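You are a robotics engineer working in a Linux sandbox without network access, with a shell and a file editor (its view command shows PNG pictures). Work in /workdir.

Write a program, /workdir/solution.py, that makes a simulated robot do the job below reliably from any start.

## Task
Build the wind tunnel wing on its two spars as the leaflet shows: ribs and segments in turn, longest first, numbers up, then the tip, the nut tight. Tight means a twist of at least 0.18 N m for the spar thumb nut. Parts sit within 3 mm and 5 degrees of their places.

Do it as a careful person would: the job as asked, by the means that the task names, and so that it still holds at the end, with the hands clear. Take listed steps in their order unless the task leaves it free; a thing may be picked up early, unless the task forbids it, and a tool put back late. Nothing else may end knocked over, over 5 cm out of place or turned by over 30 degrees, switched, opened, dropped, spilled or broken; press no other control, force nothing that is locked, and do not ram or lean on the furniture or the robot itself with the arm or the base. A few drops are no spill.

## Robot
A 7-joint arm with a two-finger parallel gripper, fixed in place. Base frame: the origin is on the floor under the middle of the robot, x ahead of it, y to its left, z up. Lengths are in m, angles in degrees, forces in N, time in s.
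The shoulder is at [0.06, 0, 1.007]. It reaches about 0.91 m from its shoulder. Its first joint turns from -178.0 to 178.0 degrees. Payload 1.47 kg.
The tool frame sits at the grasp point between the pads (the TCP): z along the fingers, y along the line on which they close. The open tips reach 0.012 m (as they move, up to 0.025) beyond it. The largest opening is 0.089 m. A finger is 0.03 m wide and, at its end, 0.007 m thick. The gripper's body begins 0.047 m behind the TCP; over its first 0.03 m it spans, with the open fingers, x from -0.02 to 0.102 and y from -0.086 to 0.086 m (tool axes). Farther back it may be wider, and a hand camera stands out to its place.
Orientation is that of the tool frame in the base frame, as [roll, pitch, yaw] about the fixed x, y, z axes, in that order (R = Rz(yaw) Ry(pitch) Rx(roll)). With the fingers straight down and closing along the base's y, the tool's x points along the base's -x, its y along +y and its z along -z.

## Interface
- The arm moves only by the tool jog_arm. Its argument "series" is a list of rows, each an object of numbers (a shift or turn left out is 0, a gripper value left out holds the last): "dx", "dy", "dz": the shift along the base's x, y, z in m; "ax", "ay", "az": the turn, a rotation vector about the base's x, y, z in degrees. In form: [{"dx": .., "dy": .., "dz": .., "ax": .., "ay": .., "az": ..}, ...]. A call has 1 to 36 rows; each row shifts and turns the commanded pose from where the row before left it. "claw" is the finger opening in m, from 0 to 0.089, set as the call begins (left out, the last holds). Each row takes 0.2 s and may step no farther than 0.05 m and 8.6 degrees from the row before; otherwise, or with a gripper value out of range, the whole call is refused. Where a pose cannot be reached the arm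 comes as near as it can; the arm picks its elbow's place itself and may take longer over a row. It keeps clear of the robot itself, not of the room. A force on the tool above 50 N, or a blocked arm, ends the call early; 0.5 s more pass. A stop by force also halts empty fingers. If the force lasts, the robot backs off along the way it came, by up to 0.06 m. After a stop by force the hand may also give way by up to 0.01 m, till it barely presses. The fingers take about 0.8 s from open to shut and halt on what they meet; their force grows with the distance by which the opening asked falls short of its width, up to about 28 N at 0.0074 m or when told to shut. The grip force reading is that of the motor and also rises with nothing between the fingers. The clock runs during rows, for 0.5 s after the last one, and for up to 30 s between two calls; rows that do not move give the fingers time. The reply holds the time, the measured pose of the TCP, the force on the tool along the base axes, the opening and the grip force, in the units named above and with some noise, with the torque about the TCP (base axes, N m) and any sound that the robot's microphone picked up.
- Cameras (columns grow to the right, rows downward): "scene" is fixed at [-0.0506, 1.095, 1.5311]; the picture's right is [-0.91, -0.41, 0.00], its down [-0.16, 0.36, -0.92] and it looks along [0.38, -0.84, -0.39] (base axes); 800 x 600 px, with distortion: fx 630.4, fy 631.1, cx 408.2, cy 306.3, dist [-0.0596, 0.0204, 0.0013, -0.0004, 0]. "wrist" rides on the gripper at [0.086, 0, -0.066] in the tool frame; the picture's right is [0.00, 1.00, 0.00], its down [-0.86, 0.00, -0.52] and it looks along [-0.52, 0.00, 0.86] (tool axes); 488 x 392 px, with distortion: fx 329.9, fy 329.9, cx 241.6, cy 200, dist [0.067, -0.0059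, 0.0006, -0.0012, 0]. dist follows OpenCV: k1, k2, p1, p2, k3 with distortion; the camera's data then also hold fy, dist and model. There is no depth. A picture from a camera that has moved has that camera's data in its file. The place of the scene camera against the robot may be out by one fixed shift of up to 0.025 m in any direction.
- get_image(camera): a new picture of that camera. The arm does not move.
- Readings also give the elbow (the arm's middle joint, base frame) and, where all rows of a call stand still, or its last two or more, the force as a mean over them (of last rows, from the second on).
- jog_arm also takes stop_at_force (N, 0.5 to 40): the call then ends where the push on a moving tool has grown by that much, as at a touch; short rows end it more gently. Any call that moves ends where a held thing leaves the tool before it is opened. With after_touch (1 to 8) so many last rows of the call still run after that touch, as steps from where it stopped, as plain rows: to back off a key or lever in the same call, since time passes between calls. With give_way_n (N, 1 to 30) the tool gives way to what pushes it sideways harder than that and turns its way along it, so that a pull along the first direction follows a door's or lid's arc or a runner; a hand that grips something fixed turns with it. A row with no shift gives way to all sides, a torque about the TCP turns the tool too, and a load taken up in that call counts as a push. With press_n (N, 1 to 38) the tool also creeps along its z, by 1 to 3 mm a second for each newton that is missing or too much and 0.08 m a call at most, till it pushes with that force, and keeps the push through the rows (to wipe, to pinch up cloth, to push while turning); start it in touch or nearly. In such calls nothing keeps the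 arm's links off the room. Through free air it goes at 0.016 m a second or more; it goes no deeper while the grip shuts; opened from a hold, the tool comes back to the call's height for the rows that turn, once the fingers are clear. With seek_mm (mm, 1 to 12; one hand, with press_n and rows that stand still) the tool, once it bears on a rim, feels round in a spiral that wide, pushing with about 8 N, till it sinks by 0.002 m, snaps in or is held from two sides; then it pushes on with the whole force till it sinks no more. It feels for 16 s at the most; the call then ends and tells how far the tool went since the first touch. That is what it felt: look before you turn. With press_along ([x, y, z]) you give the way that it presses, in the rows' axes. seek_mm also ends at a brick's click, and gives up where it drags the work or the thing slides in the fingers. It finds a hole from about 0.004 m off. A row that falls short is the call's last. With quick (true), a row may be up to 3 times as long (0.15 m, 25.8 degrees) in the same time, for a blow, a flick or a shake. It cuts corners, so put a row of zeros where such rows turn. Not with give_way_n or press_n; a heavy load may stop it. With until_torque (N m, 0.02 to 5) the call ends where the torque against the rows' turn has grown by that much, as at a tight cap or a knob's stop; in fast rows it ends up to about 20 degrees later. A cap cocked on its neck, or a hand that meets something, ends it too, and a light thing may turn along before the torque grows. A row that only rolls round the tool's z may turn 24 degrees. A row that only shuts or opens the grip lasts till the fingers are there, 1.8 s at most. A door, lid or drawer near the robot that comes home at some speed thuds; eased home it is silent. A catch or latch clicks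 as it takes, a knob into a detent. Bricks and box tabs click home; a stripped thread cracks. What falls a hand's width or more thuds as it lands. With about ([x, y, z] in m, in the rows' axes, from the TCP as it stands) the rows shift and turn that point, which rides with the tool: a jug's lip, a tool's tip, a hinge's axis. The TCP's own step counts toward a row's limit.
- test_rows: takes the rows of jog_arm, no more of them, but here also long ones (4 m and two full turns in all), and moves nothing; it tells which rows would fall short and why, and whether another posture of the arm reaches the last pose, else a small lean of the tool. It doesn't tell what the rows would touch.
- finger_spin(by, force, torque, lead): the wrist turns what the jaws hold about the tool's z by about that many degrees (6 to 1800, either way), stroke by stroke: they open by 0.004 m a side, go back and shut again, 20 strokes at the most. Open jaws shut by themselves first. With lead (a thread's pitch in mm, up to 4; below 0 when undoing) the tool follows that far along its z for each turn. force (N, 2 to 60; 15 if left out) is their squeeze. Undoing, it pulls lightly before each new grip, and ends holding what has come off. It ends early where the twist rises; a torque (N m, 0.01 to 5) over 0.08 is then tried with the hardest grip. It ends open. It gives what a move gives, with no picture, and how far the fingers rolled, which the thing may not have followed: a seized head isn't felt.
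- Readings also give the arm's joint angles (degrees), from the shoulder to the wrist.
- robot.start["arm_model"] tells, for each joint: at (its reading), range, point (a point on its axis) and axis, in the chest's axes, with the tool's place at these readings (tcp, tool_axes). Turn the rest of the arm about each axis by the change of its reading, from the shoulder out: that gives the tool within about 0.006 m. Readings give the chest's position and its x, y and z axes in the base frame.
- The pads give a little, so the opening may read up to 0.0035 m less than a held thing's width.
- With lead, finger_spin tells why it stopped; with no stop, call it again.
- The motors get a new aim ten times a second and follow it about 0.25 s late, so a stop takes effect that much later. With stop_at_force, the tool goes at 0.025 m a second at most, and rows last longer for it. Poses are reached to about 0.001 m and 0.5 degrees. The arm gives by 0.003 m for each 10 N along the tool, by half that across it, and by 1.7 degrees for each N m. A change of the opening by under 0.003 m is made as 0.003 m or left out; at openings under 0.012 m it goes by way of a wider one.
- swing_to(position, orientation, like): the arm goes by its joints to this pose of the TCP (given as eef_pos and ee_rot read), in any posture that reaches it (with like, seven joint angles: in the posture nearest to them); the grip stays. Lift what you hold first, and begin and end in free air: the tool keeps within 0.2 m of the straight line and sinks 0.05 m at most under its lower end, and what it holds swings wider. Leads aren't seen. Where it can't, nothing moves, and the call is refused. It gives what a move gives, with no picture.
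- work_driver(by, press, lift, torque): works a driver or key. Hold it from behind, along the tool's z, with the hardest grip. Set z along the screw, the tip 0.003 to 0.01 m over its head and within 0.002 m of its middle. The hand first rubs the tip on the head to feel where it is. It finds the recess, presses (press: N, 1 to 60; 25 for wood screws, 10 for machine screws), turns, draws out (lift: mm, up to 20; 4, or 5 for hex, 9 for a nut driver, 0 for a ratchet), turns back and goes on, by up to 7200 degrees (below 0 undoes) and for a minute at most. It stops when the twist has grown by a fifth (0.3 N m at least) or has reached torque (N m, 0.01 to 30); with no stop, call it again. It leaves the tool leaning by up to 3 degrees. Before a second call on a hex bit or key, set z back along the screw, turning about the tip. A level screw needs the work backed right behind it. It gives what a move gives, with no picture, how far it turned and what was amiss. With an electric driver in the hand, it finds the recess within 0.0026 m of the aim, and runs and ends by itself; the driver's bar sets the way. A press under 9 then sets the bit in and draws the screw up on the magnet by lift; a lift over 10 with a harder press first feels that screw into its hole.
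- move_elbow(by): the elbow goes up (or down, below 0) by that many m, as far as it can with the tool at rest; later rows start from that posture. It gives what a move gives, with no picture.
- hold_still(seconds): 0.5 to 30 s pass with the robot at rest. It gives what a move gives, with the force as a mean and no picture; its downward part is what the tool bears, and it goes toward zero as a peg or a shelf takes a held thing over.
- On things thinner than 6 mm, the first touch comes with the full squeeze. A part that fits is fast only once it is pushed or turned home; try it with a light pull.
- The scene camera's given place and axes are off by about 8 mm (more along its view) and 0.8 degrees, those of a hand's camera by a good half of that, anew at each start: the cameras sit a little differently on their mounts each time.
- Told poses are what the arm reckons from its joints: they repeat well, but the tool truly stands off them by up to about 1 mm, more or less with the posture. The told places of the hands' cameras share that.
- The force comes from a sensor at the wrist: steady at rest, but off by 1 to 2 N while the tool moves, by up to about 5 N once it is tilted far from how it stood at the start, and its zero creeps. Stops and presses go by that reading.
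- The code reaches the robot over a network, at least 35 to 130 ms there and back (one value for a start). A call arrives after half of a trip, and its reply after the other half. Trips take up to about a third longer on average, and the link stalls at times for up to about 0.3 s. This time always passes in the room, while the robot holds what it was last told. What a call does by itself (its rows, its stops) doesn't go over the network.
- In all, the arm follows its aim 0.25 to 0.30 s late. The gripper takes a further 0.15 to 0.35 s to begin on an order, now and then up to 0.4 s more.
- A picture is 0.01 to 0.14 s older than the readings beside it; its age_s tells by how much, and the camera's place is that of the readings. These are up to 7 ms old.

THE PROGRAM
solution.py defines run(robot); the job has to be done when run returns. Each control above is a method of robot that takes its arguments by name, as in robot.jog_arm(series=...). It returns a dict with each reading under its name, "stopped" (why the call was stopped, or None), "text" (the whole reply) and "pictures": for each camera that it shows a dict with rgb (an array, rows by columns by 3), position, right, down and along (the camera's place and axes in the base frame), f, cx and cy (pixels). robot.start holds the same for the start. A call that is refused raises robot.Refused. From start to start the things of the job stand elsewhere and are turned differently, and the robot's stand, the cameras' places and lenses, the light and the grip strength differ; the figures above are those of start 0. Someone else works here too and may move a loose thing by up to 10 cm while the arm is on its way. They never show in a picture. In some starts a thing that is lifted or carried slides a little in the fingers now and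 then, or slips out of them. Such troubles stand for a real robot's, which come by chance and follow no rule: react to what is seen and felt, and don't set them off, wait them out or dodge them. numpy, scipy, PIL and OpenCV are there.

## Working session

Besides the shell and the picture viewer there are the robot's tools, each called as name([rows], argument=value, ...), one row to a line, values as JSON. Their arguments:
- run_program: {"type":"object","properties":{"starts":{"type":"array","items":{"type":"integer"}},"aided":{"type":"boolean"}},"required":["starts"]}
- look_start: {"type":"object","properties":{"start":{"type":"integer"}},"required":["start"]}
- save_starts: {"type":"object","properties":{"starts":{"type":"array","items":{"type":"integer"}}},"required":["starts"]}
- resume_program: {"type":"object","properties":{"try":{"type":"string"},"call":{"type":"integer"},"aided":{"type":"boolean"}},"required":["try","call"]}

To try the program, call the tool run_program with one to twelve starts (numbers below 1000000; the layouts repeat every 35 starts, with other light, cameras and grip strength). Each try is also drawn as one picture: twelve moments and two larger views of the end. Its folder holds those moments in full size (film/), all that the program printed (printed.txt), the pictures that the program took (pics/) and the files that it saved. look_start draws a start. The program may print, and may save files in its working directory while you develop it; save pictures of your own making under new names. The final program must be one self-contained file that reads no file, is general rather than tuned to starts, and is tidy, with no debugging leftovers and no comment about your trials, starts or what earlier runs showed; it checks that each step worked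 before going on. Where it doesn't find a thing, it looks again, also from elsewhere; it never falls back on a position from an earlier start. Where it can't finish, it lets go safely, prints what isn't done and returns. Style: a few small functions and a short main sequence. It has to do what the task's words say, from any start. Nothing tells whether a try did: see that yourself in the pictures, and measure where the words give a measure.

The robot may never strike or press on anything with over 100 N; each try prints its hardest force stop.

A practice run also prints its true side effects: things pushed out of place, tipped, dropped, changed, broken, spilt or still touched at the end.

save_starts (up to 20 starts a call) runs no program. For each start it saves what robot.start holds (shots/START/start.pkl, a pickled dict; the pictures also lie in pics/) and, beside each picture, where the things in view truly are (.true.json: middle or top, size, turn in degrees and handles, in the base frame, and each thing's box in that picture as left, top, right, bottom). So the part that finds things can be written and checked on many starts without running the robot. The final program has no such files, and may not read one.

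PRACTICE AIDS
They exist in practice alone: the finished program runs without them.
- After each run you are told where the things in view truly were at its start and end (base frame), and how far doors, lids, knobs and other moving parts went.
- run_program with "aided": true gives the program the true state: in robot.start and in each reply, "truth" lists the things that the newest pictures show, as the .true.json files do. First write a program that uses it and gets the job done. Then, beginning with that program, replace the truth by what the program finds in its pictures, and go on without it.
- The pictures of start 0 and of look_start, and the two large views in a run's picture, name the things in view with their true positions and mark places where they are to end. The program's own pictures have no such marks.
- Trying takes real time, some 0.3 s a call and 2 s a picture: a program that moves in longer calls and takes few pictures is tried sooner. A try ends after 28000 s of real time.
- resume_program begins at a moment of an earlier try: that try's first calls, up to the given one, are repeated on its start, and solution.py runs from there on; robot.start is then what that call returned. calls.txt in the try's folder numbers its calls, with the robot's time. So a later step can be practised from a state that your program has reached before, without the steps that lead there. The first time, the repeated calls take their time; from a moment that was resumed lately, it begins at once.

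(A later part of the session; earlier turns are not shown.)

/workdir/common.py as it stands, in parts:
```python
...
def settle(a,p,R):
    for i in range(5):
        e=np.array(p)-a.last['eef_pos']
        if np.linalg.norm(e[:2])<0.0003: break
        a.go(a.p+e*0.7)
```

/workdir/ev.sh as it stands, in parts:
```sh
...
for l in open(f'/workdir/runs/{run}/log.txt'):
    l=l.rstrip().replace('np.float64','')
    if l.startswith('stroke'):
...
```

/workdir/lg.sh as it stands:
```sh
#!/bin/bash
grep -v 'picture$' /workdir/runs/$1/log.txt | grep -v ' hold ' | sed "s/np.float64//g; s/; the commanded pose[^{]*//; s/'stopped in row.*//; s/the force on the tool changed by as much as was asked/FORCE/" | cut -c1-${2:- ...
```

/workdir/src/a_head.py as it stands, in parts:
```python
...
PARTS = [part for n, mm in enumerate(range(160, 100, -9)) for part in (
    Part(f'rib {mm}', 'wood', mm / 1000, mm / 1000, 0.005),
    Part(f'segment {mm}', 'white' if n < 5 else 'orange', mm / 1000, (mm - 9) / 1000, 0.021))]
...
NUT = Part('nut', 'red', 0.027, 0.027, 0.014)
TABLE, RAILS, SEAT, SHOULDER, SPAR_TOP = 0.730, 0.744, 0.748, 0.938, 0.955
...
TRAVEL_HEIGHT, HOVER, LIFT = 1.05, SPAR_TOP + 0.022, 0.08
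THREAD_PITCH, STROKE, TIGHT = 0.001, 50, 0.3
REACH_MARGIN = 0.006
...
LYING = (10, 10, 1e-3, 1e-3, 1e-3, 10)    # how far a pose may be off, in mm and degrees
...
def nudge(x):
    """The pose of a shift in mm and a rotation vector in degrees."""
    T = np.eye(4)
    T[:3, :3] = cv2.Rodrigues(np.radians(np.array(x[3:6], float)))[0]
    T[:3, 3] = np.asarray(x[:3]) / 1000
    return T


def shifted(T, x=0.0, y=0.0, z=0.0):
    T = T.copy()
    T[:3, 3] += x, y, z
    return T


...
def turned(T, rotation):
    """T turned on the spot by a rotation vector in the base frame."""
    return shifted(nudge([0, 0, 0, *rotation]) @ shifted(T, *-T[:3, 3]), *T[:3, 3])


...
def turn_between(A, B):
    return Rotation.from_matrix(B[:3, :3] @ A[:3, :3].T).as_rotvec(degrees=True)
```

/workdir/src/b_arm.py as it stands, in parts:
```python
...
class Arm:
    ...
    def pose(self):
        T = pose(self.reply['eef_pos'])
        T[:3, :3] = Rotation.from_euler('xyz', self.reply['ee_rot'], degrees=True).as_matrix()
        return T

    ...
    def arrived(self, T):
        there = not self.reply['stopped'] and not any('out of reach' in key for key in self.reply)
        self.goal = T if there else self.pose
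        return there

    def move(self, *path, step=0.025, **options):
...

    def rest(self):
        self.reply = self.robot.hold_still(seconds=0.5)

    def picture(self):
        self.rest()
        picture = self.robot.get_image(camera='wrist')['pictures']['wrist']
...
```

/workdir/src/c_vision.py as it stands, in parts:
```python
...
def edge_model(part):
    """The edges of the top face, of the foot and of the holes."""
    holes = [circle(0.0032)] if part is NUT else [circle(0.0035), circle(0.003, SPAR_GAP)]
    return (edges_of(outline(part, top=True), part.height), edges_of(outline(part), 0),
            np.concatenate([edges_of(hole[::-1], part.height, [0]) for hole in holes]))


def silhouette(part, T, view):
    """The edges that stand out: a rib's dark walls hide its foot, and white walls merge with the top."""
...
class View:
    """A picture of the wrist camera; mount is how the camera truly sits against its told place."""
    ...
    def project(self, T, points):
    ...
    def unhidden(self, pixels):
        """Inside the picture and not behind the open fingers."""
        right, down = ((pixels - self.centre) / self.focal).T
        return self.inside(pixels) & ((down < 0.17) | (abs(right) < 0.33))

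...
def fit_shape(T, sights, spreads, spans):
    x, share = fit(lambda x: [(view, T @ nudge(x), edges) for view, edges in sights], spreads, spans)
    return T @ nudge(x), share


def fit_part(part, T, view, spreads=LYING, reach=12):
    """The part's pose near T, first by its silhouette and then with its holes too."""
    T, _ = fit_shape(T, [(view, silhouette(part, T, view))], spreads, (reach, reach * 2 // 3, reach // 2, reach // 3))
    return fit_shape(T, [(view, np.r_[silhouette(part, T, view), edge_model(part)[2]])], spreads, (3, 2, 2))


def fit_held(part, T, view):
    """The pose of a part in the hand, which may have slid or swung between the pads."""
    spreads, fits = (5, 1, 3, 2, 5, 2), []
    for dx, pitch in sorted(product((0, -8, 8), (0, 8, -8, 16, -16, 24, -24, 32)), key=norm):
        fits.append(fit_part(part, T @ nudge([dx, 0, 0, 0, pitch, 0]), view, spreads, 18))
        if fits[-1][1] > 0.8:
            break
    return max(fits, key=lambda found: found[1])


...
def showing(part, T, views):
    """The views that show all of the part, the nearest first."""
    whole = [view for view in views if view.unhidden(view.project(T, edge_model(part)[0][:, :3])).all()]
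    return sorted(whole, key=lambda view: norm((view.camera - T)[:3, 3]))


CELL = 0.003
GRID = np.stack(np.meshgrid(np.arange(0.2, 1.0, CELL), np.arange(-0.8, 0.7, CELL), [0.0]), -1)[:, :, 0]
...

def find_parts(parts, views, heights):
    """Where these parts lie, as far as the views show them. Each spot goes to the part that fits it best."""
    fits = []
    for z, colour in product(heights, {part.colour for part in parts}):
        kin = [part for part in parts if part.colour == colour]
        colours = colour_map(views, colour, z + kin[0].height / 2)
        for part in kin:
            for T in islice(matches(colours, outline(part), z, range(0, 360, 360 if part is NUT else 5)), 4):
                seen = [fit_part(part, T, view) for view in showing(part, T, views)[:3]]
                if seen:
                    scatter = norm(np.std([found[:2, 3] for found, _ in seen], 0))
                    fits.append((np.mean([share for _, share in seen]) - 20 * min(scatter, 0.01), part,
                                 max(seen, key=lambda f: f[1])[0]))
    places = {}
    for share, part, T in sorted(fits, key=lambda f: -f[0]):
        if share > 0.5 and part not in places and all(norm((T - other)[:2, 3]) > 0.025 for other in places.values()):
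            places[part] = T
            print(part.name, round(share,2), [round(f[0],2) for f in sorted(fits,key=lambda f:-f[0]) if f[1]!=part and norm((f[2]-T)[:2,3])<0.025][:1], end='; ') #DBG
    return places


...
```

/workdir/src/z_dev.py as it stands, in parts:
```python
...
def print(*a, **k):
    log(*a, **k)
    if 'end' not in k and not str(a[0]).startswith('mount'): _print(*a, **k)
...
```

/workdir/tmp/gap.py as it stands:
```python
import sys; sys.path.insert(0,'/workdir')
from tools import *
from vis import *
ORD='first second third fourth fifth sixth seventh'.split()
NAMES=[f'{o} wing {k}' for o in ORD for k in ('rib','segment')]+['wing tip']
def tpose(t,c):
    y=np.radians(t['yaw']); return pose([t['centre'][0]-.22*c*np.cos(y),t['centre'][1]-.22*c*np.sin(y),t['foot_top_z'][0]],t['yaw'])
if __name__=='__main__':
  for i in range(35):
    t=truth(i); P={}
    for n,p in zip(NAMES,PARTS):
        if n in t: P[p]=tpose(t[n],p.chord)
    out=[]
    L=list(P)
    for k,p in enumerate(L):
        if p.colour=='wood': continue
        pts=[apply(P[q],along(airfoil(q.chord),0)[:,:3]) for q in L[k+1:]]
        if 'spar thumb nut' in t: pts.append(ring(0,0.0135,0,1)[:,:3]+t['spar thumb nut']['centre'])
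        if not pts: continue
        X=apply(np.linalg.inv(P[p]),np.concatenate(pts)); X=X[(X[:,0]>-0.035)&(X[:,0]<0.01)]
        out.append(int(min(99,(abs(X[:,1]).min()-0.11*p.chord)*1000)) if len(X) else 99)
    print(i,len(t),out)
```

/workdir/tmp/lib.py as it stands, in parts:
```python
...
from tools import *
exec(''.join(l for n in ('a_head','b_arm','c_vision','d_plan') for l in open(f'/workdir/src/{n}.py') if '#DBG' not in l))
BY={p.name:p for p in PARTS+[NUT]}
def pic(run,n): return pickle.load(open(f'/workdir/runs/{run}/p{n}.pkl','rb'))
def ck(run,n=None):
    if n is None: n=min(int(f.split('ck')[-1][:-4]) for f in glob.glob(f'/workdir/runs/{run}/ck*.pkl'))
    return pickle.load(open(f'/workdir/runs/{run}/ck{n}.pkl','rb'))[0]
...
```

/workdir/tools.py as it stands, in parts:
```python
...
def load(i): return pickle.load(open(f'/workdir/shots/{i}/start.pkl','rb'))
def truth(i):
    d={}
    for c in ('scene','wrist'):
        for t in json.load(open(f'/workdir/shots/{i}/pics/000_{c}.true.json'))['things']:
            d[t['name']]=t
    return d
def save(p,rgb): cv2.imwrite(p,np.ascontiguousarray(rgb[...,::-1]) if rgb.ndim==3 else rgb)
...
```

```bash
cd /workdir && f(){ sed -n "$1p" runs/023_start0/log.txt | grep -v ' hold \|picture' | sed "s/np.float64//g; s/; the commanded pose.*//; s/the force on the tool changed by as much as was asked/FORCE/; s/ q \[[^]]*\]//; s/ t [0-9.]*//" | cut -c1-150; }; f 183,212; echo; n=$(grep -n 'GRIP rib 142' runs/023_start0/log.txt | head -1 | cut -d: -f1); f $((n+15)),$((n+46)); echo;  n=$(grep -n 'GRIP tip' runs/023_start0/log.txt | head -1 | cut -d: -f1); f $((n+15)),$((n+46))
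```

```text
  143 jog_ 4 [0.7602, -0.1165, 0.8409] F [-0.2, 0.2, -0.4] T [-0.06, -0.02, -0.04] op 32.9 28.0  
  144 jog_ 21 [0.6177, -0.0806, 1.0082] F [-0.4, -0.1, -1.0] T [0.02, -0.04, -0.04] op 32.9 28.3  
held segment 151 [ 0.  -0.   0.3] [-0.7  0.  -0.4] 0.86
  147 jog_ 9 [0.7478, 0.0542, 1.0081] F [-0.4, -0.1, 0.1] T [-0.04, -0.04, -0.03] op 32.9 27.9  
  148 jog_ 4 [0.748, 0.0539, 0.9893] F [-0.3, 0.1, -0.3] T [-0.04, -0.03, -0.03] op 32.9 27.6  
hole [-0.2 -0.1]
  149 jog_ 7 [0.7488, 0.0542, 0.9788] F [0.0, 0.2, -0.2] T [-0.05, -0.07, -0.04] op 32.9 28.1  
hole [0.4 0.1]
  150 jog_ 5 [0.7499, 0.0543, 0.9718] F [1.1, 0.0, -0.2] T [0.03, -0.04, -0.03] op 32.9 28.2  
hole [1.2 0.4]
  151 jog_ 6 [0.7502, 0.0539, 0.9706] F [0.3, -0.4, 0.3] T [0.0, -0.02, -0.03] op 32.9 28.1 stopped in row 3: FORCE
BLOCKED 940.0
  152 jog_ 34 [0.7502, 0.0538, 0.9705] F [0.1, -0.1, 3.0] T [0.05, -0.03, -0.03] op 32.9 27.9  
hole [ 1.3 -0.2]
  153 jog_ 5 [0.7501, 0.0538, 0.9705] F [0.6, 0.3, 1.6] T [0.0, -0.05, -0.05] op 32.9 27.6 stopped in row 4: FORCE
BLOCKED 939.9
  154 jog_ 34 [0.75, 0.0537, 0.9705] F [3.1, -0.4, 4.1] T [-0.01, -0.09, -0.08] op 32.9 27.6  
hole [ 1.1 -0.3]
  155 jog_ 5 [0.7502, 0.0537, 0.9705] F [0.9, 0.5, 1.1] T [-0.04, -0.07, -0.05] op 32.9 27.9 stopped in row 3: FORCE
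BLOCKED 939.9
  156 jog_ 34 [0.75, 0.0536, 0.9705] F [4.1, -0.3, 3.4] T [0.03, -0.09, -0.07] op 32.9 27.8  
hole [ 1.1 -0.4]
  157 jog_ 5 [0.7501, 0.0536, 0.9705] F [1.0, -0.2, 1.2] T [0.02, -0.01, -0.04] op 32.9 27.8 stopped in row 3: FORCE
BLOCKED 939.9
  158 jog_ 2 [0.7464, 0.0553, 1.0066] F [-0.4, 0.4, -0.7] T [-0.06, -0.06, -0.03] op 32.9 27.9  
segment 151: it does not go onto the spars
  159 jog_ 2 [0.727, 0.0538, 1.0491] F [-0.3, -0.1, -0.7] T [0.01, -0.03, -0.03] op 32.9 28.0  
  160 jog_ 28 [0.7598, -0.1158, 0.8403] F [-0.2, 0.3, 0.3] T [-0.06, -0.01, -0.04] op 32.9 27.4  

  361 jog_ 19 [0.6159, -0.0924, 0.9937] F [-0.2, -0.1, 0.1] T [0.01, -0.04, -0.02] op 30.7 28.1  
held rib 142 [ 0.7 -0.2  0.7] [-0.1  0.1  0.4] 0.75
  364 jog_ 9 [0.7494, 0.0433, 0.9928] F [-0.4, 0.1, 0.2] T [-0.01, -0.05, -0.02] op 30.5 27.3  
  365 jog_ 4 [0.7495, 0.0424, 0.9733] F [-0.3, 0.0, 0.2] T [0.0, -0.04, -0.03] op 30.5 27.9  
hole [-0.4 -0.2]
  366 jog_ 7 [0.7497, 0.0415, 0.9699] F [-0.3, -0.9, -0.3] T [-0.05, -0.02, -0.03] op 30.5 27.3 stopped in row 6: FORCE
BLOCKED 953.9
  367 jog_ 34 [0.7503, 0.0416, 0.9692] F [-0.1, -2.3, 0.3] T [-0.07, -0.08, -0.03] op 30.5 27.9  
hole [ 0.4 -0.9]
  368 jog_ 4 [0.7507, 0.0415, 0.9644] F [0.2, -3.8, 0.7] T [-0.08, -0.05, -0.03] op 30.5 28.2  
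hole [ 0.7 -1. ]
  369 jog_ 5 [0.7507, 0.0415, 0.9577] F [-0.5, -3.5, 1.1] T [-0.07, -0.05, -0.02] op 30.5 28.1  
hole [ 0.4 -1.1]
  370 jog_ 6 [0.7506, 0.0414, 0.9553] F [0.4, -2.4, 0.5] T [-0.06, -0.06, -0.04] op 30.5 27.7 stopped in row 6: FORCE
BLOCKED 939.4
  371 jog_ 34 [0.751, 0.0414, 0.9552] F [1.3, -3.2, 2.8] T [-0.04, -0.08, -0.06] op 30.5 27.8  
hole [ 0.8 -1.1]
  372 jog_ 4 [0.7508, 0.0415, 0.9553] F [0.4, -2.3, 0.9] T [-0.08, -0.09, -0.04] op 30.5 28.5 stopped in row 4: FORCE
BLOCKED 939.3
  373 jog_ 34 [0.7504, 0.0415, 0.9553] F [0.9, -3.7, 1.7] T [-0.05, -0.17, -0.06] op 30.5 27.9  
hole [-0.1 -1.1]
  374 jog_ 4 [0.7501, 0.0415, 0.9553] F [0.3, -2.6, 1.1] T [-0.04, -0.06, -0.03] op 30.5 27.7 stopped in row 3: FORCE
BLOCKED 939.4
  375 jog_ 34 [0.7502, 0.0414, 0.9552] F [0.0, -2.3, 2.7] T [0.0, -0.05, -0.02] op 30.5 27.5  
hole [-0.3 -1.2]
  376 jog_ 4 [0.7501, 0.0414, 0.9553] F [0.7, -2.2, 1.3] T [0.0, -0.05, -0.03] op 30.5 27.9 stopped in row 2: FORCE
BLOCKED 939.4
  377 jog_ 2 [0.75, 0.0445, 0.9932] F [-0.4, 0.0, 0.2] T [-0.01, -0.06, -0.01] op 30.7 27.9  
rib 142: it does not go onto the spars
  378 jog_ 3 [0.7216, 0.042, 1.0503] F [-0.5, -0.2, 0.3] T [0.03, -0.06, -0.02] op 30.7 28.4  

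  691 jog_ 20 [0.5858, -0.0358, 1.0034] F [-0.5, 0.2, 0.1] T [-0.01, -0.05, -0.03] op 21.1 28.1  
held tip [-0.4  0.  -0.3] [ 0.   0.1 -0. ] 0.82
  694 jog_ 9 [0.7483, 0.0596, 1.0039] F [0.0, 0.4, 0.1] T [-0.05, 0.01, -0.03] op 21.1 28.1  
  695 jog_ 4 [0.7487, 0.0589, 0.9849] F [-0.2, 0.5, 0.6] T [-0.06, 0.0, -0.04] op 21.1 28.0  
hole [-0.3  0. ]
  696 jog_ 7 [0.7498, 0.0586, 0.9808] F [-0.3, -0.2, 0.3] T [-0.03, -0.01, -0.03] op 21.1 27.7 stopped in row 6: FORCE
BLOCKED 954.0
  697 jog_ 34 [0.7492, 0.0583, 0.9803] F [0.2, -0.8, 0.0] T [-0.1, -0.01, -0.04] op 21.1 28.1  
hole [-0.1 -0.5]
  698 jog_ 4 [0.7493, 0.0584, 0.9759] F [1.1, -1.6, 1.3] T [-0.11, -0.05, -0.04] op 21.1 28.0  
hole [-0.1 -0.5]
  699 jog_ 5 [0.7498, 0.0586, 0.9694] F [1.4, -2.1, 1.8] T [-0.06, -0.05, -0.03] op 21.1 27.5  
hole [ 0.2 -0.2]
  700 jog_ 6 [0.7496, 0.0585, 0.9653] F [0.7, -0.9, 1.2] T [-0.07, 0.0, -0.02] op 21.1 28.3 stopped in row 6: FORCE
BLOCKED 938.5
  701 jog_ 34 [0.7503, 0.0585, 0.9653] F [0.9, -2.1, 3.9] T [-0.04, 0.01, -0.02] op 21.1 27.9  
hole [ 0.6 -0.3]
  702 jog_ 4 [0.7498, 0.0585, 0.9653] F [-0.6, -0.7, 1.5] T [-0.05, 0.02, -0.03] op 21.1 27.7 stopped in row 4: FORCE
BLOCKED 938.5
  703 jog_ 34 [0.7498, 0.0585, 0.9653] F [1.4, -0.7, 3.3] T [-0.11, 0.0, -0.04] op 21.1 27.9  
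hole [-0.2 -0.3]
  704 jog_ 4 [0.7498, 0.0585, 0.9653] F [0.9, 0.0, 1.4] T [-0.09, -0.01, -0.03] op 21.1 27.6 stopped in row 4: FORCE
BLOCKED 938.5
  705 jog_ 34 [0.7501, 0.0584, 0.9653] F [0.6, -1.4, 3.8] T [-0.06, -0.04, -0.04] op 21.1 28.0  
hole [ 0.2 -0.3]
  706 jog_ 4 [0.7499, 0.0584, 0.9653] F [0.0, -0.7, 1.5] T [-0.06, -0.02, -0.04] op 21.1 28.0 stopped in row 4: FORCE
BLOCKED 938.5
  707 jog_ 2 [0.7485, 0.0594, 1.0025] F [-0.1, 0.2, 0.5] T [-0.01, 0.01, -0.04] op 21.1 27.3  
tip: it does not go onto the spars
  708 jog_ 3 [0.7244, 0.0566, 1.0484] F [0.0, 0.4, 0.2] T [-0.04, 0.02, -0.03] op 21.1 27.7  
```

```bash
cd /workdir && grep -m2 'FORCE\|changed by as much' runs/023_start0/log.txt | cut -c150-900; sed -n '366,368p' runs/023_start0/calls.txt | cut -c1-700; grep -m1 'torque grew' runs/023_start31/log.txt | cut -c150-800; grep -m1 'left the tool' runs/023_start31/log.txt | cut -c150-800
```

```text
the force on the tool changed by as much as was asked; the commanded pose now lies on the row's line, as far along as the tool got {'stopped in row 4': "the force on the tool changed by as much as was asked; the commanded pose now lies on the row's line, as far along as the tool got"}
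 the force on the tool changed by as much as was asked; the commanded pose now lies on the row's line, as far along as the tool got {'stopped in row 3': "the force on the tool changed by as much as was asked; the commanded pose now lies on the row's line, as far along as the tool got"}
366 714.5 s jog_arm
367 722.0 s jog_arm
368 723.5 s jog_arm
0: the torque grew by the amount asked; the commanded pose is now the measured one {'stopped in row 20': 'the torque grew by the amount asked; the commanded pose is now the measured one'}
: the held thing left the tool; the commanded pose is now the measured one {'stopped in row 7': 'the held thing left the tool; the commanded pose is now the measured one'}
```

```bash
cd /workdir && cat tmp/plan.py; python3 -c "
import sys;sys.path.insert(0,'tmp')
from lib import *
t=truth(0)
for k,v in t.items(): print(k,{a:b for a,b in v.items() if a in ('middle','top','size','turn','turn_deg')} or v)
" | cut -c1-220
```

```text
import sys,time; sys.path.insert(0,'/workdir');sys.path.insert(0,'/workdir/tmp')
from tools import *
from gap import NAMES,tpose
exec(''.join(open(f'/workdir/src/{n}.py').read() for n in ('a_head','b_arm','c_vision','d_plan')))
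ST=pickle.load(open('tmp/stands.pkl','rb'))
FAR=(0,10,11,13,14,16,22,32,33)
for i in range(35):
    t=truth(i); P={p:tpose(t[n],p.chord if p is not NUT else 0) for n,p in zip(NAMES+['spar thumb nut'],PARTS+[NUT]) if n in t}
    out=[]
    for k,(p,T) in enumerate(P.items()):
        ob=np.concatenate([apply(P[q],edge_model(q)[0][:,:3]) for q in list(P)[k+1:]]+[np.zeros((1,3))])
        if p is NUT: out.append(f'nut r={norm((T[:3,3]-SHOULDER_JOINT)[:2]):.2f}'); continue
        most = 12 if p.colour == 'wood' else 24
        for s in sorted(product((0, 180), range(-most, most + 1, 6), range(-most // 2, most // 2 + 1, 3)), key=lambda s: s[0] / 40 + abs(s[1]) + 3 * abs(s[2])):
            H=T@grip(p,T,*s)
            if abs(wrist_roll(H))<165 and has_room([H]+way_up(H),hand_boxes(width(p)+0.01),ob): break
        else: s=None
        if s!=(0,0,0): out.append(f'{p.name[0]}{p.name[-3:]}:'+('NONE' if s is None else 'F' if s==(180,0,0) else str(s).replace(' ','')))
    print(i,len(P),'min r %.2f'%min(norm((T[:3,3]-SHOULDER_JOINT)[:2]) for T in P.values()),*out)
first wing rib {'size': [0.16, 0.035, 0.005]}
first wing segment {'size': [0.16, 0.035, 0.021]}
second wing rib {'size': [0.151, 0.033, 0.005]}
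second wing segment {'size': [0.151, 0.033, 0.021]}
third wing rib {'size': [0.142, 0.031, 0.005]}
third wing segment {'size': [0.142, 0.031, 0.021]}
fourth wing rib {'size': [0.133, 0.03, 0.005]}
fourth wing segment {'size': [0.133, 0.03, 0.021]}
fifth wing rib {'size': [0.124, 0.028, 0.005]}
fifth wing segment {'size': [0.124, 0.028, 0.021]}
sixth wing rib {'size': [0.115, 0.026, 0.005]}
sixth wing segment {'size': [0.115, 0.026, 0.021]}
seventh wing rib {'size': [0.106, 0.024, 0.005]}
seventh wing segment {'size': [0.106, 0.024, 0.021]}
wing tip {'size': [0.097, 0.022, 0.012]}
spar thumb nut {'size': [0.027, 0.027, 0.014]}
```

```bash
cd /workdir && cat > tmp/plan2.py <<'E'
from lib import *
from gap import NAMES,tpose
ST=pickle.load(open('/workdir/tmp/stands.pkl','rb'))
print(type(ST), list(ST.items())[:2] if isinstance(ST,dict) else ST[:2])
E
cd tmp && python3 plan2.py 2>&1 | tail -3 | cut -c1-600; cd ..; python3 tmp/plan.py 2>&1 | tail -35
```

```text
<class 'dict'> [(0, (0.75, 0.055)), (1, (0.682, -0.161))]
0 16 min r 0.44 s142:F r124:F s106:(0,24,3) nut r=0.44
1 16 min r 0.36 r160:F r142:F s142:(0,0,6) r133:F s133:(0,18,0) r115:F nut r=0.36
2 16 min r 0.37 r142:F r124:F r115:F nut r=0.59
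3 16 min r 0.37 r142:F r124:F nut r=0.44
4 15 min r 0.32 r142:F r124:F r115:F nut r=0.50
5 16 min r 0.40 s160:F r124:F s124:F s106:F ttip:F nut r=0.68
6 16 min r 0.42 r142:F r124:F s106:F ttip:F nut r=0.58
7 16 min r 0.45 r142:F r124:F s124:F r115:F ttip:F nut r=0.65
8 16 min r 0.47 r160:F s151:(0,24,3) r142:F r133:F s133:(0,-6,0) r124:F r115:F s106:(0,-6,0) nut r=0.65
9 16 min r 0.35 s160:F s124:F nut r=0.74
10 16 min r 0.46 r142:F s133:(0,18,0) r124:F ttip:F nut r=0.59
11 15 min r 0.46 s160:F r142:F r124:F ttip:F nut r=0.66
12 16 min r 0.34 r124:F ttip:F nut r=0.59
13 16 min r 0.45 s160:F r142:F r124:F s124:F s115:F s106:(0,0,3) nut r=0.48
14 16 min r 0.49 r142:F r124:F s124:F r115:F s115:(0,-6,0) nut r=0.72
15 16 min r 0.43 r142:F r124:F r115:F nut r=0.70
16 16 min r 0.49 r142:F s133:(0,-24,0) r124:F r115:F s106:(0,-24,0) nut r=0.71
17 16 min r 0.38 r142:F r124:F r115:F s115:(0,-12,0) ttip:F nut r=0.52
18 16 min r 0.44 r142:F r124:F r115:F nut r=0.74
19 16 min r 0.41 s160:(0,6,3) r124:F s106:F ttip:F nut r=0.50
20 16 min r 0.41 r142:F r124:F r115:F ttip:F nut r=0.44
21 16 min r 0.39 s160:F r142:F s133:(0,6,0) r124:F s124:F r115:F nut r=0.39
22 15 min r 0.48 s151:(0,6,6) r142:F s133:F r124:F s124:F r115:F s106:F ttip:F
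23 16 min r 0.44 r124:F s124:F s115:F nut r=0.55
24 16 min r 0.42 r124:F nut r=0.74
25 16 min r 0.33 r142:F r133:F s133:(0,-6,3) r115:F ttip:F nut r=0.67
26 16 min r 0.31 r124:F nut r=0.47
27 16 min r 0.34 s151:F r142:F r124:F ttip:F nut r=0.34
28 16 min r 0.32 r142:F s133:F r124:F s124:F nut r=0.64
29 16 min r 0.31 s160:F r124:F nut r=0.31
30 16 min r 0.41 r142:F r124:F s106:(0,-24,0) nut r=0.73
31 16 min r 0.37 r160:F r142:F r133:F s133:(0,24,0) r115:F s106:(0,-12,9) nut r=0.37
32 16 min r 0.46 s160:F r124:F s124:F ttip:F nut r=0.71
33 16 min r 0.46 s160:F s151:(0,-6,0) r142:F r124:F s124:F s106:(0,24,3) ttip:F nut r=0.65
34 16 min r 0.37 r142:F r133:F r124:F s124:F r115:F nut r=0.76
```

```bash
cd /workdir/tmp && cat > v2.py <<'E'
from lib import *
ims=[]
for run in ('023_start29','023_start0','023_start16','023_start31'):
    c=ck(run)
    ns=sorted(int(f.split('/p')[-1][:-4]) for f in glob.glob(f'/workdir/runs/{run}/p[0-9]*.pkl'))
    views=[View(pic(run,n)[0],c['mount']) for n in ns[:10]]
    acc=[]
    for v in views:
        px=v.project(pose((0,0,TABLE)),GRID.reshape(-1,3)).astype(np.float32)
        vis=v.unhidden(px).reshape(GRID.shape[:2])
        im=cv2.remap(v.image,px.reshape(*vis.shape,2),None,cv2.INTER_LINEAR); im[~vis]=np.nan; acc.append(im)
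    im=(np.nan_to_num(np.nanmedian(acc,0))*255).astype(np.uint8)
    for x in np.arange(0.3,1,0.1): im[::6,int((x-0.2)/CELL)]=(255,0,0)
    for y in np.arange(-0.7,0.7,0.1): im[int((y+0.8)/CELL),::6]=(255,0,0) if abs(y)>1e-6 else (255,255,0)
    ims.append(im[::-1])
save('o.png',np.hstack(ims))
E
python3 v2.py 2>/dev/null
```

```text
(no output)
```

View /workdir/tmp/o.png

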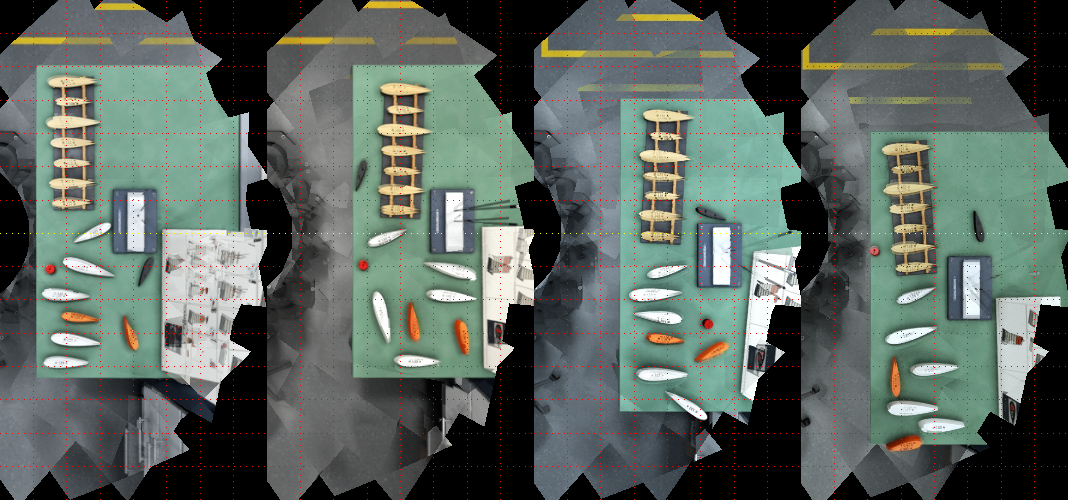

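```bash
cd /workdir && cp -r src src_v2 && python3 - <<'E'
def sub(p,a,b):
    s=open(p).read(); assert s.count(a)==1,(p,a,s.count(a)); open(p,'w').write(s.replace(a,b))
A,B,C,D,E='src/a_head.py','src/b_arm.py','src/c_vision.py','src/d_plan.py','src/e_job.py'
sub(A,"THREAD_PITCH, STROKE, TIGHT = 0.001, 50, 0.3","THREAD_PITCH, STROKE, TIGHT = 0.001, 45, 0.26")
sub(B,'''        there = not self.reply['stopped'] and not any('out of reach' in key for key in self.reply)
        self.goal = T if there else self.pose
        return there
''','''        """Whether the move to T was completed. Keeps track of the commanded pose either way."""
        stopped = self.reply['stopped'] or ''
        there = not stopped and not any('out of reach' in key for key in self.reply)
        if "on the row's line" in stopped:
            shift = (T - self.goal)[:3, 3]
            done = (self.pose - self.goal)[:3, 3] @ shift / max(shift @ shift, 1e-8)
            self.goal = turned(shifted(self.goal, *done * shift), np.clip(done, 0, 1) * turn_between(self.goal, T))
        else:
            self.goal = T if there else self.pose
        return there
''')
sub(B,'''    def rest(self):
        self.reply = self.robot.hold_still(seconds=0.5)
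''','''    def rest(self):
        """Let the arm settle. Returns the force on the tool and the twist about the vertical."""
        self.reply = self.robot.hold_still(seconds=0.5)
        return np.array(self.reply['contact_force']), self.reply['wrist_torque'][2]
''')
sub(C,'''def fit_part(part, T, view, spreads=LYING, reach=12):
    """The part's pose near T, first by its silhouette and then with its holes too."""
    T, _ = fit_shape(T, [(view, silhouette(part, T, view))], spreads, (reach, reach * 2 // 3, reach // 2, reach // 3))
    return fit_shape(T, [(view, np.r_[silhouette(part, T, view), edge_model(part)[2]])], spreads, (3, 2, 2))
''','''def fit_part(part, T, views, spreads=LYING, reach=12):
    """The part's pose near T, first by its silhouette and then with its holes too."""
    spans = (reach, reach * 2 // 3, reach // 2, reach // 3)
    T, _ = fit_shape(T, [(view, silhouette(part, T, view)) for view in views], spreads, spans)
    return fit_shape(T, [(view, np.r_[silhouette(part, T, view), edge_model(part)[2]]) for view in views], spreads, (3, 2, 2))
''')
sub(C,"T @ nudge([dx, 0, 0, 0, pitch, 0]), view, spreads, 18)","T @ nudge([dx, 0, 0, 0, pitch, 0]), [view], spreads, 18)")
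sub(C,'''                seen = [fit_part(part, T, view) for view in showing(part, T, views)[:3]]
                if seen:
                    scatter = norm(np.std([found[:2, 3] for found, _ in seen], 0))
                    fits.append((np.mean([share for _, share in seen]) - 20 * min(scatter, 0.01), part,
                                 max(seen, key=lambda f: f[1])[0]))
    places = {}
    for share, part, T in sorted(fits, key=lambda f: -f[0]):
''','''                if showing(part, T, views):
                    fits.append((part, *fit_part(part, T, showing(part, T, views)[:4], reach=6)))
    places = {}
    for part, T, share in sorted(fits, key=lambda found: -found[2]):
''')
sub(C,"[round(f[0],2) for f in sorted(fits,key=lambda f:-f[0]) if f[1]!=part and norm((f[2]-T)[:2,3])<0.025][:1]","[float(round(f[2],2)) for f in sorted(fits,key=lambda f:-f[2]) if f[1] is not T and norm((f[1]-T)[:2,3])<0.025][:1]")
E
cat > tmp/t3.py <<'E'
from lib import *
import sys
for run in ('023_start29','023_start0','023_start16','023_start31'):
    c=ck(run)
    ns=sorted(int(f.split('/p')[-1][:-4]) for f in glob.glob(f'/workdir/runs/{run}/p[0-9]*.pkl'))
    for mount in (np.eye(4),c['mount']):
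        views=[View(pic(run,n)[0],mount) for n in ns[:10]]
        t=time.time()
        P=find_parts(PARTS[:-1:2],views,[RAILS]) if mount is not c['mount'] else find_parts(PARTS+[NUT],views,[TABLE,RAILS])
        print('\n  ==',run,len(P),round(time.time()-t,1),'s', [(p.name,(1000*(T-c['places'][p.name])[:3,3]).round(1)) for p,T in P.items() if p.name in c['places'] and norm((T-c['places'][p.name])[:3,3])>0.002 and mount is c['mount']])
E
sed -i "s/ if '#DBG' not in l))/ if '#DBG' not in l or os.environ.get('DBG')))/" tmp/lib.py; cd tmp && DBG=1 python3 t3.py | sed 's/segment /s/g; s/rib /r/g'
```

```text
r115 0.62 [0.44]; r133 0.6 [0.45]; 
  == 023_start29 2 4.1 s []
s133 0.86 [0.7]; s106 0.84 [0.62]; s151 0.83 [0.72]; r106 0.81 [0.63]; s124 0.81 [0.57]; s160 0.8 [0.66]; s115 0.79 [0.65]; s142 0.79 [0.6]; r160 0.79 [0.67]; r151 0.76 [0.63]; r133 0.73 [0.59]; tip 0.72 [0.29]; r142 0.72 [0.62]; r115 0.71 [0.62]; r124 0.66 [0.52]; nut 0.65 [0.35]; 
  == 023_start29 16 18.7 s []

  == 023_start0 0 4.3 s []
s151 0.93 [0.71]; s133 0.88 [0.76]; r133 0.88 [0.72]; r151 0.88 [0.74]; r115 0.88 [0.7]; r160 0.88 [0.72]; r142 0.88 [0.69]; s160 0.87 [0.72]; r124 0.87 [0.7]; r106 0.87 [0.64]; s106 0.86 [0.7]; s115 0.82 [0.72]; s124 0.81 [0.6]; s142 0.81 [0.63]; nut 0.77 [0.47]; tip 0.71 [0.47]; 
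  == 023_start0 16 19.2 s []

  == 023_start16 0 4.4 s []
r106 0.95 [0.42]; r160 0.94 [0.77]; s151 0.93 [0.76]; r151 0.93 [0.75]; s115 0.93 [0.8]; s106 0.93 [0.67]; r124 0.92 [0.75]; r142 0.92 [0.75]; s142 0.92 [0.72]; r115 0.91 [0.74]; r133 0.91 [0.78]; s124 0.9 [0.63]; s160 0.9 [0.73]; nut 0.89 [0.4]; s133 0.88 [0.72]; tip 0.88 [0.47]; 
  == 023_start16 16 19.4 s []
r160 0.69 [0.36]; r115 0.55 [0.41]; r133 0.55 [0.38]; r151 0.54 [0.4]; 
  == 023_start31 4 4.1 s []
s160 0.92 [0.72]; s133 0.91 [0.79]; s151 0.91 [0.76]; r142 0.9 [0.7]; s115 0.9 [0.73]; s142 0.9 [0.74]; r124 0.89 [0.71]; s124 0.88 [0.62]; s106 0.87 [0.65]; r115 0.85 [0.67]; r106 0.85 []; tip 0.84 [0.51]; r160 0.84 [0.66]; r133 0.84 [0.68]; r151 0.83 [0.68]; nut 0.73 [0.39]; 
  == 023_start31 16 18.2 s []
```

```bash
cd /workdir && python3 - <<'E'
def sub(p,a,b):
    s=open(p).read(); assert s.count(a)==1,(p,a,s.count(a)); open(p,'w').write(s.replace(a,b))
C='src/c_vision.py'
sub(C,"def find_parts(parts, views, heights):","def find_parts(parts, views, heights, jointly=4):")
sub(C,"showing(part, T, views)[:4], reach=6)))","showing(part, T, views)[:jointly], reach=9)))")
E
sed -i 's/views,\[RAILS\]) if/views,[RAILS],1) if/' tmp/t3.py; cd tmp && DBG=1 python3 t3.py | sed 's/segment /s/g; s/rib /r/g'
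```

```text
r160 0.95 [0.76]; r142 0.95 [0.61]; r151 0.94 [0.71]; r106 0.94 [0.66]; r115 0.92 [0.7]; r133 0.92 [0.61]; r124 0.9 [0.59]; 
  == 023_start29 7 3.3 s []
s133 0.86 [0.7]; s106 0.84 [0.62]; s151 0.83 [0.72]; r106 0.81 [0.63]; s124 0.81 [0.57]; s160 0.81 [0.66]; s115 0.79 [0.65]; s142 0.79 [0.6]; r160 0.78 [0.67]; r151 0.76 [0.63]; r133 0.73 [0.59]; tip 0.72 [0.29]; r142 0.72 [0.63]; r115 0.71 [0.62]; r124 0.66 [0.52]; nut 0.65 [0.34]; 
  == 023_start29 16 17.7 s []
r133 0.93 [0.71]; r115 0.91 [0.7]; r151 0.88 [0.84]; r142 0.87 [0.72]; r160 0.86 [0.8]; r124 0.85 [0.76]; 
  == 023_start0 6 3.2 s []
s151 0.93 [0.71]; s133 0.88 [0.76]; r151 0.88 [0.74]; r133 0.88 [0.72]; r115 0.88 [0.7]; r160 0.88 [0.72]; r142 0.88 [0.69]; s160 0.87 [0.71]; r124 0.87 [0.7]; r106 0.87 [0.64]; s106 0.86 [0.7]; s115 0.82 [0.72]; s124 0.81 [0.6]; s142 0.81 [0.63]; nut 0.77 [0.47]; tip 0.71 [0.47]; 
  == 023_start0 16 17.8 s []
r133 0.94 [0.8]; r124 0.93 [0.75]; r160 0.93 [0.76]; r142 0.92 [0.76]; r106 0.92 []; r115 0.92 [0.71]; r151 0.9 [0.76]; 
  == 023_start16 7 3.2 s []
r106 0.95 [0.42]; r160 0.94 [0.77]; s151 0.93 [0.76]; r151 0.93 [0.75]; s115 0.93 [0.8]; s106 0.93 [0.67]; r124 0.92 [0.75]; r142 0.92 [0.75]; s142 0.92 [0.72]; r115 0.91 [0.74]; r133 0.91 [0.78]; s124 0.9 [0.63]; s160 0.9 [0.73]; nut 0.89 [0.4]; s133 0.88 [0.72]; tip 0.88 [0.47]; 
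  == 023_start16 16 18.1 s []
r106 0.97 [0.61]; r133 0.97 [0.69]; r142 0.96 [0.67]; r115 0.96 [0.7]; r124 0.96 [0.69]; r151 0.94 [0.75]; r160 0.93 [0.67]; 
  == 023_start31 7 3.2 s []
s160 0.92 [0.72]; s133 0.91 [0.79]; s151 0.91 [0.76]; r142 0.9 [0.7]; s115 0.9 [0.73]; s142 0.9 [0.74]; r124 0.89 [0.71]; s124 0.88 [0.62]; s106 0.87 [0.65]; r115 0.85 [0.67]; r106 0.85 []; tip 0.84 [0.51]; r160 0.84 [0.66]; r133 0.84 [0.68]; r151 0.83 [0.68]; nut 0.73 [0.39]; 
  == 023_start31 16 17.5 s []
```

```bash
cd /workdir && ./ev.sh 023_start29 | head -3 | cut -c1-330; ./ev.sh 023_start31 | head -1 | cut -c1-330; cat > tmp/t4.py <<'E'
from lib import *
for run in ('023_start29','023_start0','023_start31'):
    c=ck(run)
    ns=sorted(int(f.split('/p')[-1][:-4]) for f in glob.glob(f'/workdir/runs/{run}/p[0-9]*.pkl'))
    views=[View(pic(run,n)[0],c['mount']) for n in ns[:10]]
    print(run, [round(pic(run,n)[0].get('age_s',0),2) for n in ns[:10]])
    for name in ('rib 124','rib 160','segment 142'):
        p=BY[name]; T=c['places'][name]; out=[]
        for k,v in enumerate(views):
            if showing(p,T,[v]):
                F,s=fit_part(p,T,[v],reach=6); out.append((k,(1000*(F-T)[:2,3]).round(1).tolist(),round(float(s),2)))
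        print(' ',name,out)
E
cd tmp; python3 t4.py
```

```text
|mount [0.77 2.73 1.35 0.22 -0.3 -0.21] 0.93|mount [0.08 0.05 0 0.01 -0.01 -0] 0.93 <survey>|mount [-0.05 -0.08 -0.06 0.06 0 0.18] 0.79|spars [0.6013 0.0647 0.938] -90.12 0.79|ck51
rib 160 -138|s0.95|s0.94|held [-0.3 0.2 -0.1] [-0.3 0.1 0.1] 0.78|B938.7 !75: thud|r899 864 0.23|seated -1.6 0.57 0.71 0.0|ck79
seg 160 2|s0.84|s0.88|held [-0.3 -0.3 0.3] [-0.3 0 0.3] 0.85|B953.6|B939.2 !105: thud|r891 878 0.2|seated 1.9 0.46 0.89 0.0|ck109
|mount [-1.36 2.36 -0.71 -0.01 0.38 0.17] 0.95|mount [-0.18 0 0.03 0 0.02 0] 0.95 <survey>|mount [-0.11 -0.23 -0.17 0.02 0.01 0.09] 0.83|spars [0.7013 -0.1354 0.938] -89.98 0.83|ck51
023_start29 [0.04, 0.05, 0.04, 0.03, 0.03, 0.02, 0.02, 0.04, 0.03, 0.02]
  rib 124 [(1, [-0.5, 1.1], 0.92), (2, [-0.0, 1.1], 0.91), (8, [-0.1, 0.2], 0.92), (9, [-0.5, -0.2], 0.93)]
  rib 160 [(0, [-0.4, 0.6], 0.93), (9, [0.4, -0.3], 0.91)]
  segment 142 [(3, [-0.0, 0.7], 0.93), (4, [0.5, 0.6], 0.94), (6, [-0.1, 0.1], 0.93), (7, [-0.4, -0.1], 0.94)]
023_start0 [0.03, 0.04, 0.01, 0.04, 0.03, 0.03, 0.03, 0.03, 0.01, 0.03]
  rib 124 [(0, [0.1, 0.4], 0.93), (1, [0.1, 0.3], 0.93), (2, [0.1, 0.1], 0.92), (7, [-0.3, -0.3], 0.92), (8, [-0.1, -0.4], 0.93)]
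  rib 160 [(0, [-0.0, 0.3], 0.95), (1, [-0.3, 0.4], 0.93), (8, [-0.4, -0.2], 0.92), (9, [-0.3, -0.2], 0.92)]
  segment 142 [(3, [0.4, 0.4], 0.92), (7, [-0.2, -0.2], 0.93)]
023_start31 [0.1, 0.09, 0.11, 0.08, 0.07, 0.1, 0.1, 0.1, 0.08, 0.1]
  rib 124 [(2, [-0.2, 0.2], 0.94), (3, [0.4, 0.4], 0.97), (6, [0.0, -0.3], 0.94), (7, [-0.3, -0.1], 0.96)]
  rib 160 [(1, [-0.2, 0.4], 0.95), (2, [0.3, 0.3], 0.95), (8, [0.3, -0.4], 0.94)]
  segment 142 [(3, [0.3, -0.2], 0.97), (4, [0.4, -0.0], 0.98), (5, [-0.1, -0.5], 0.96), (6, [-0.2, -0.8], 0.97)]
```

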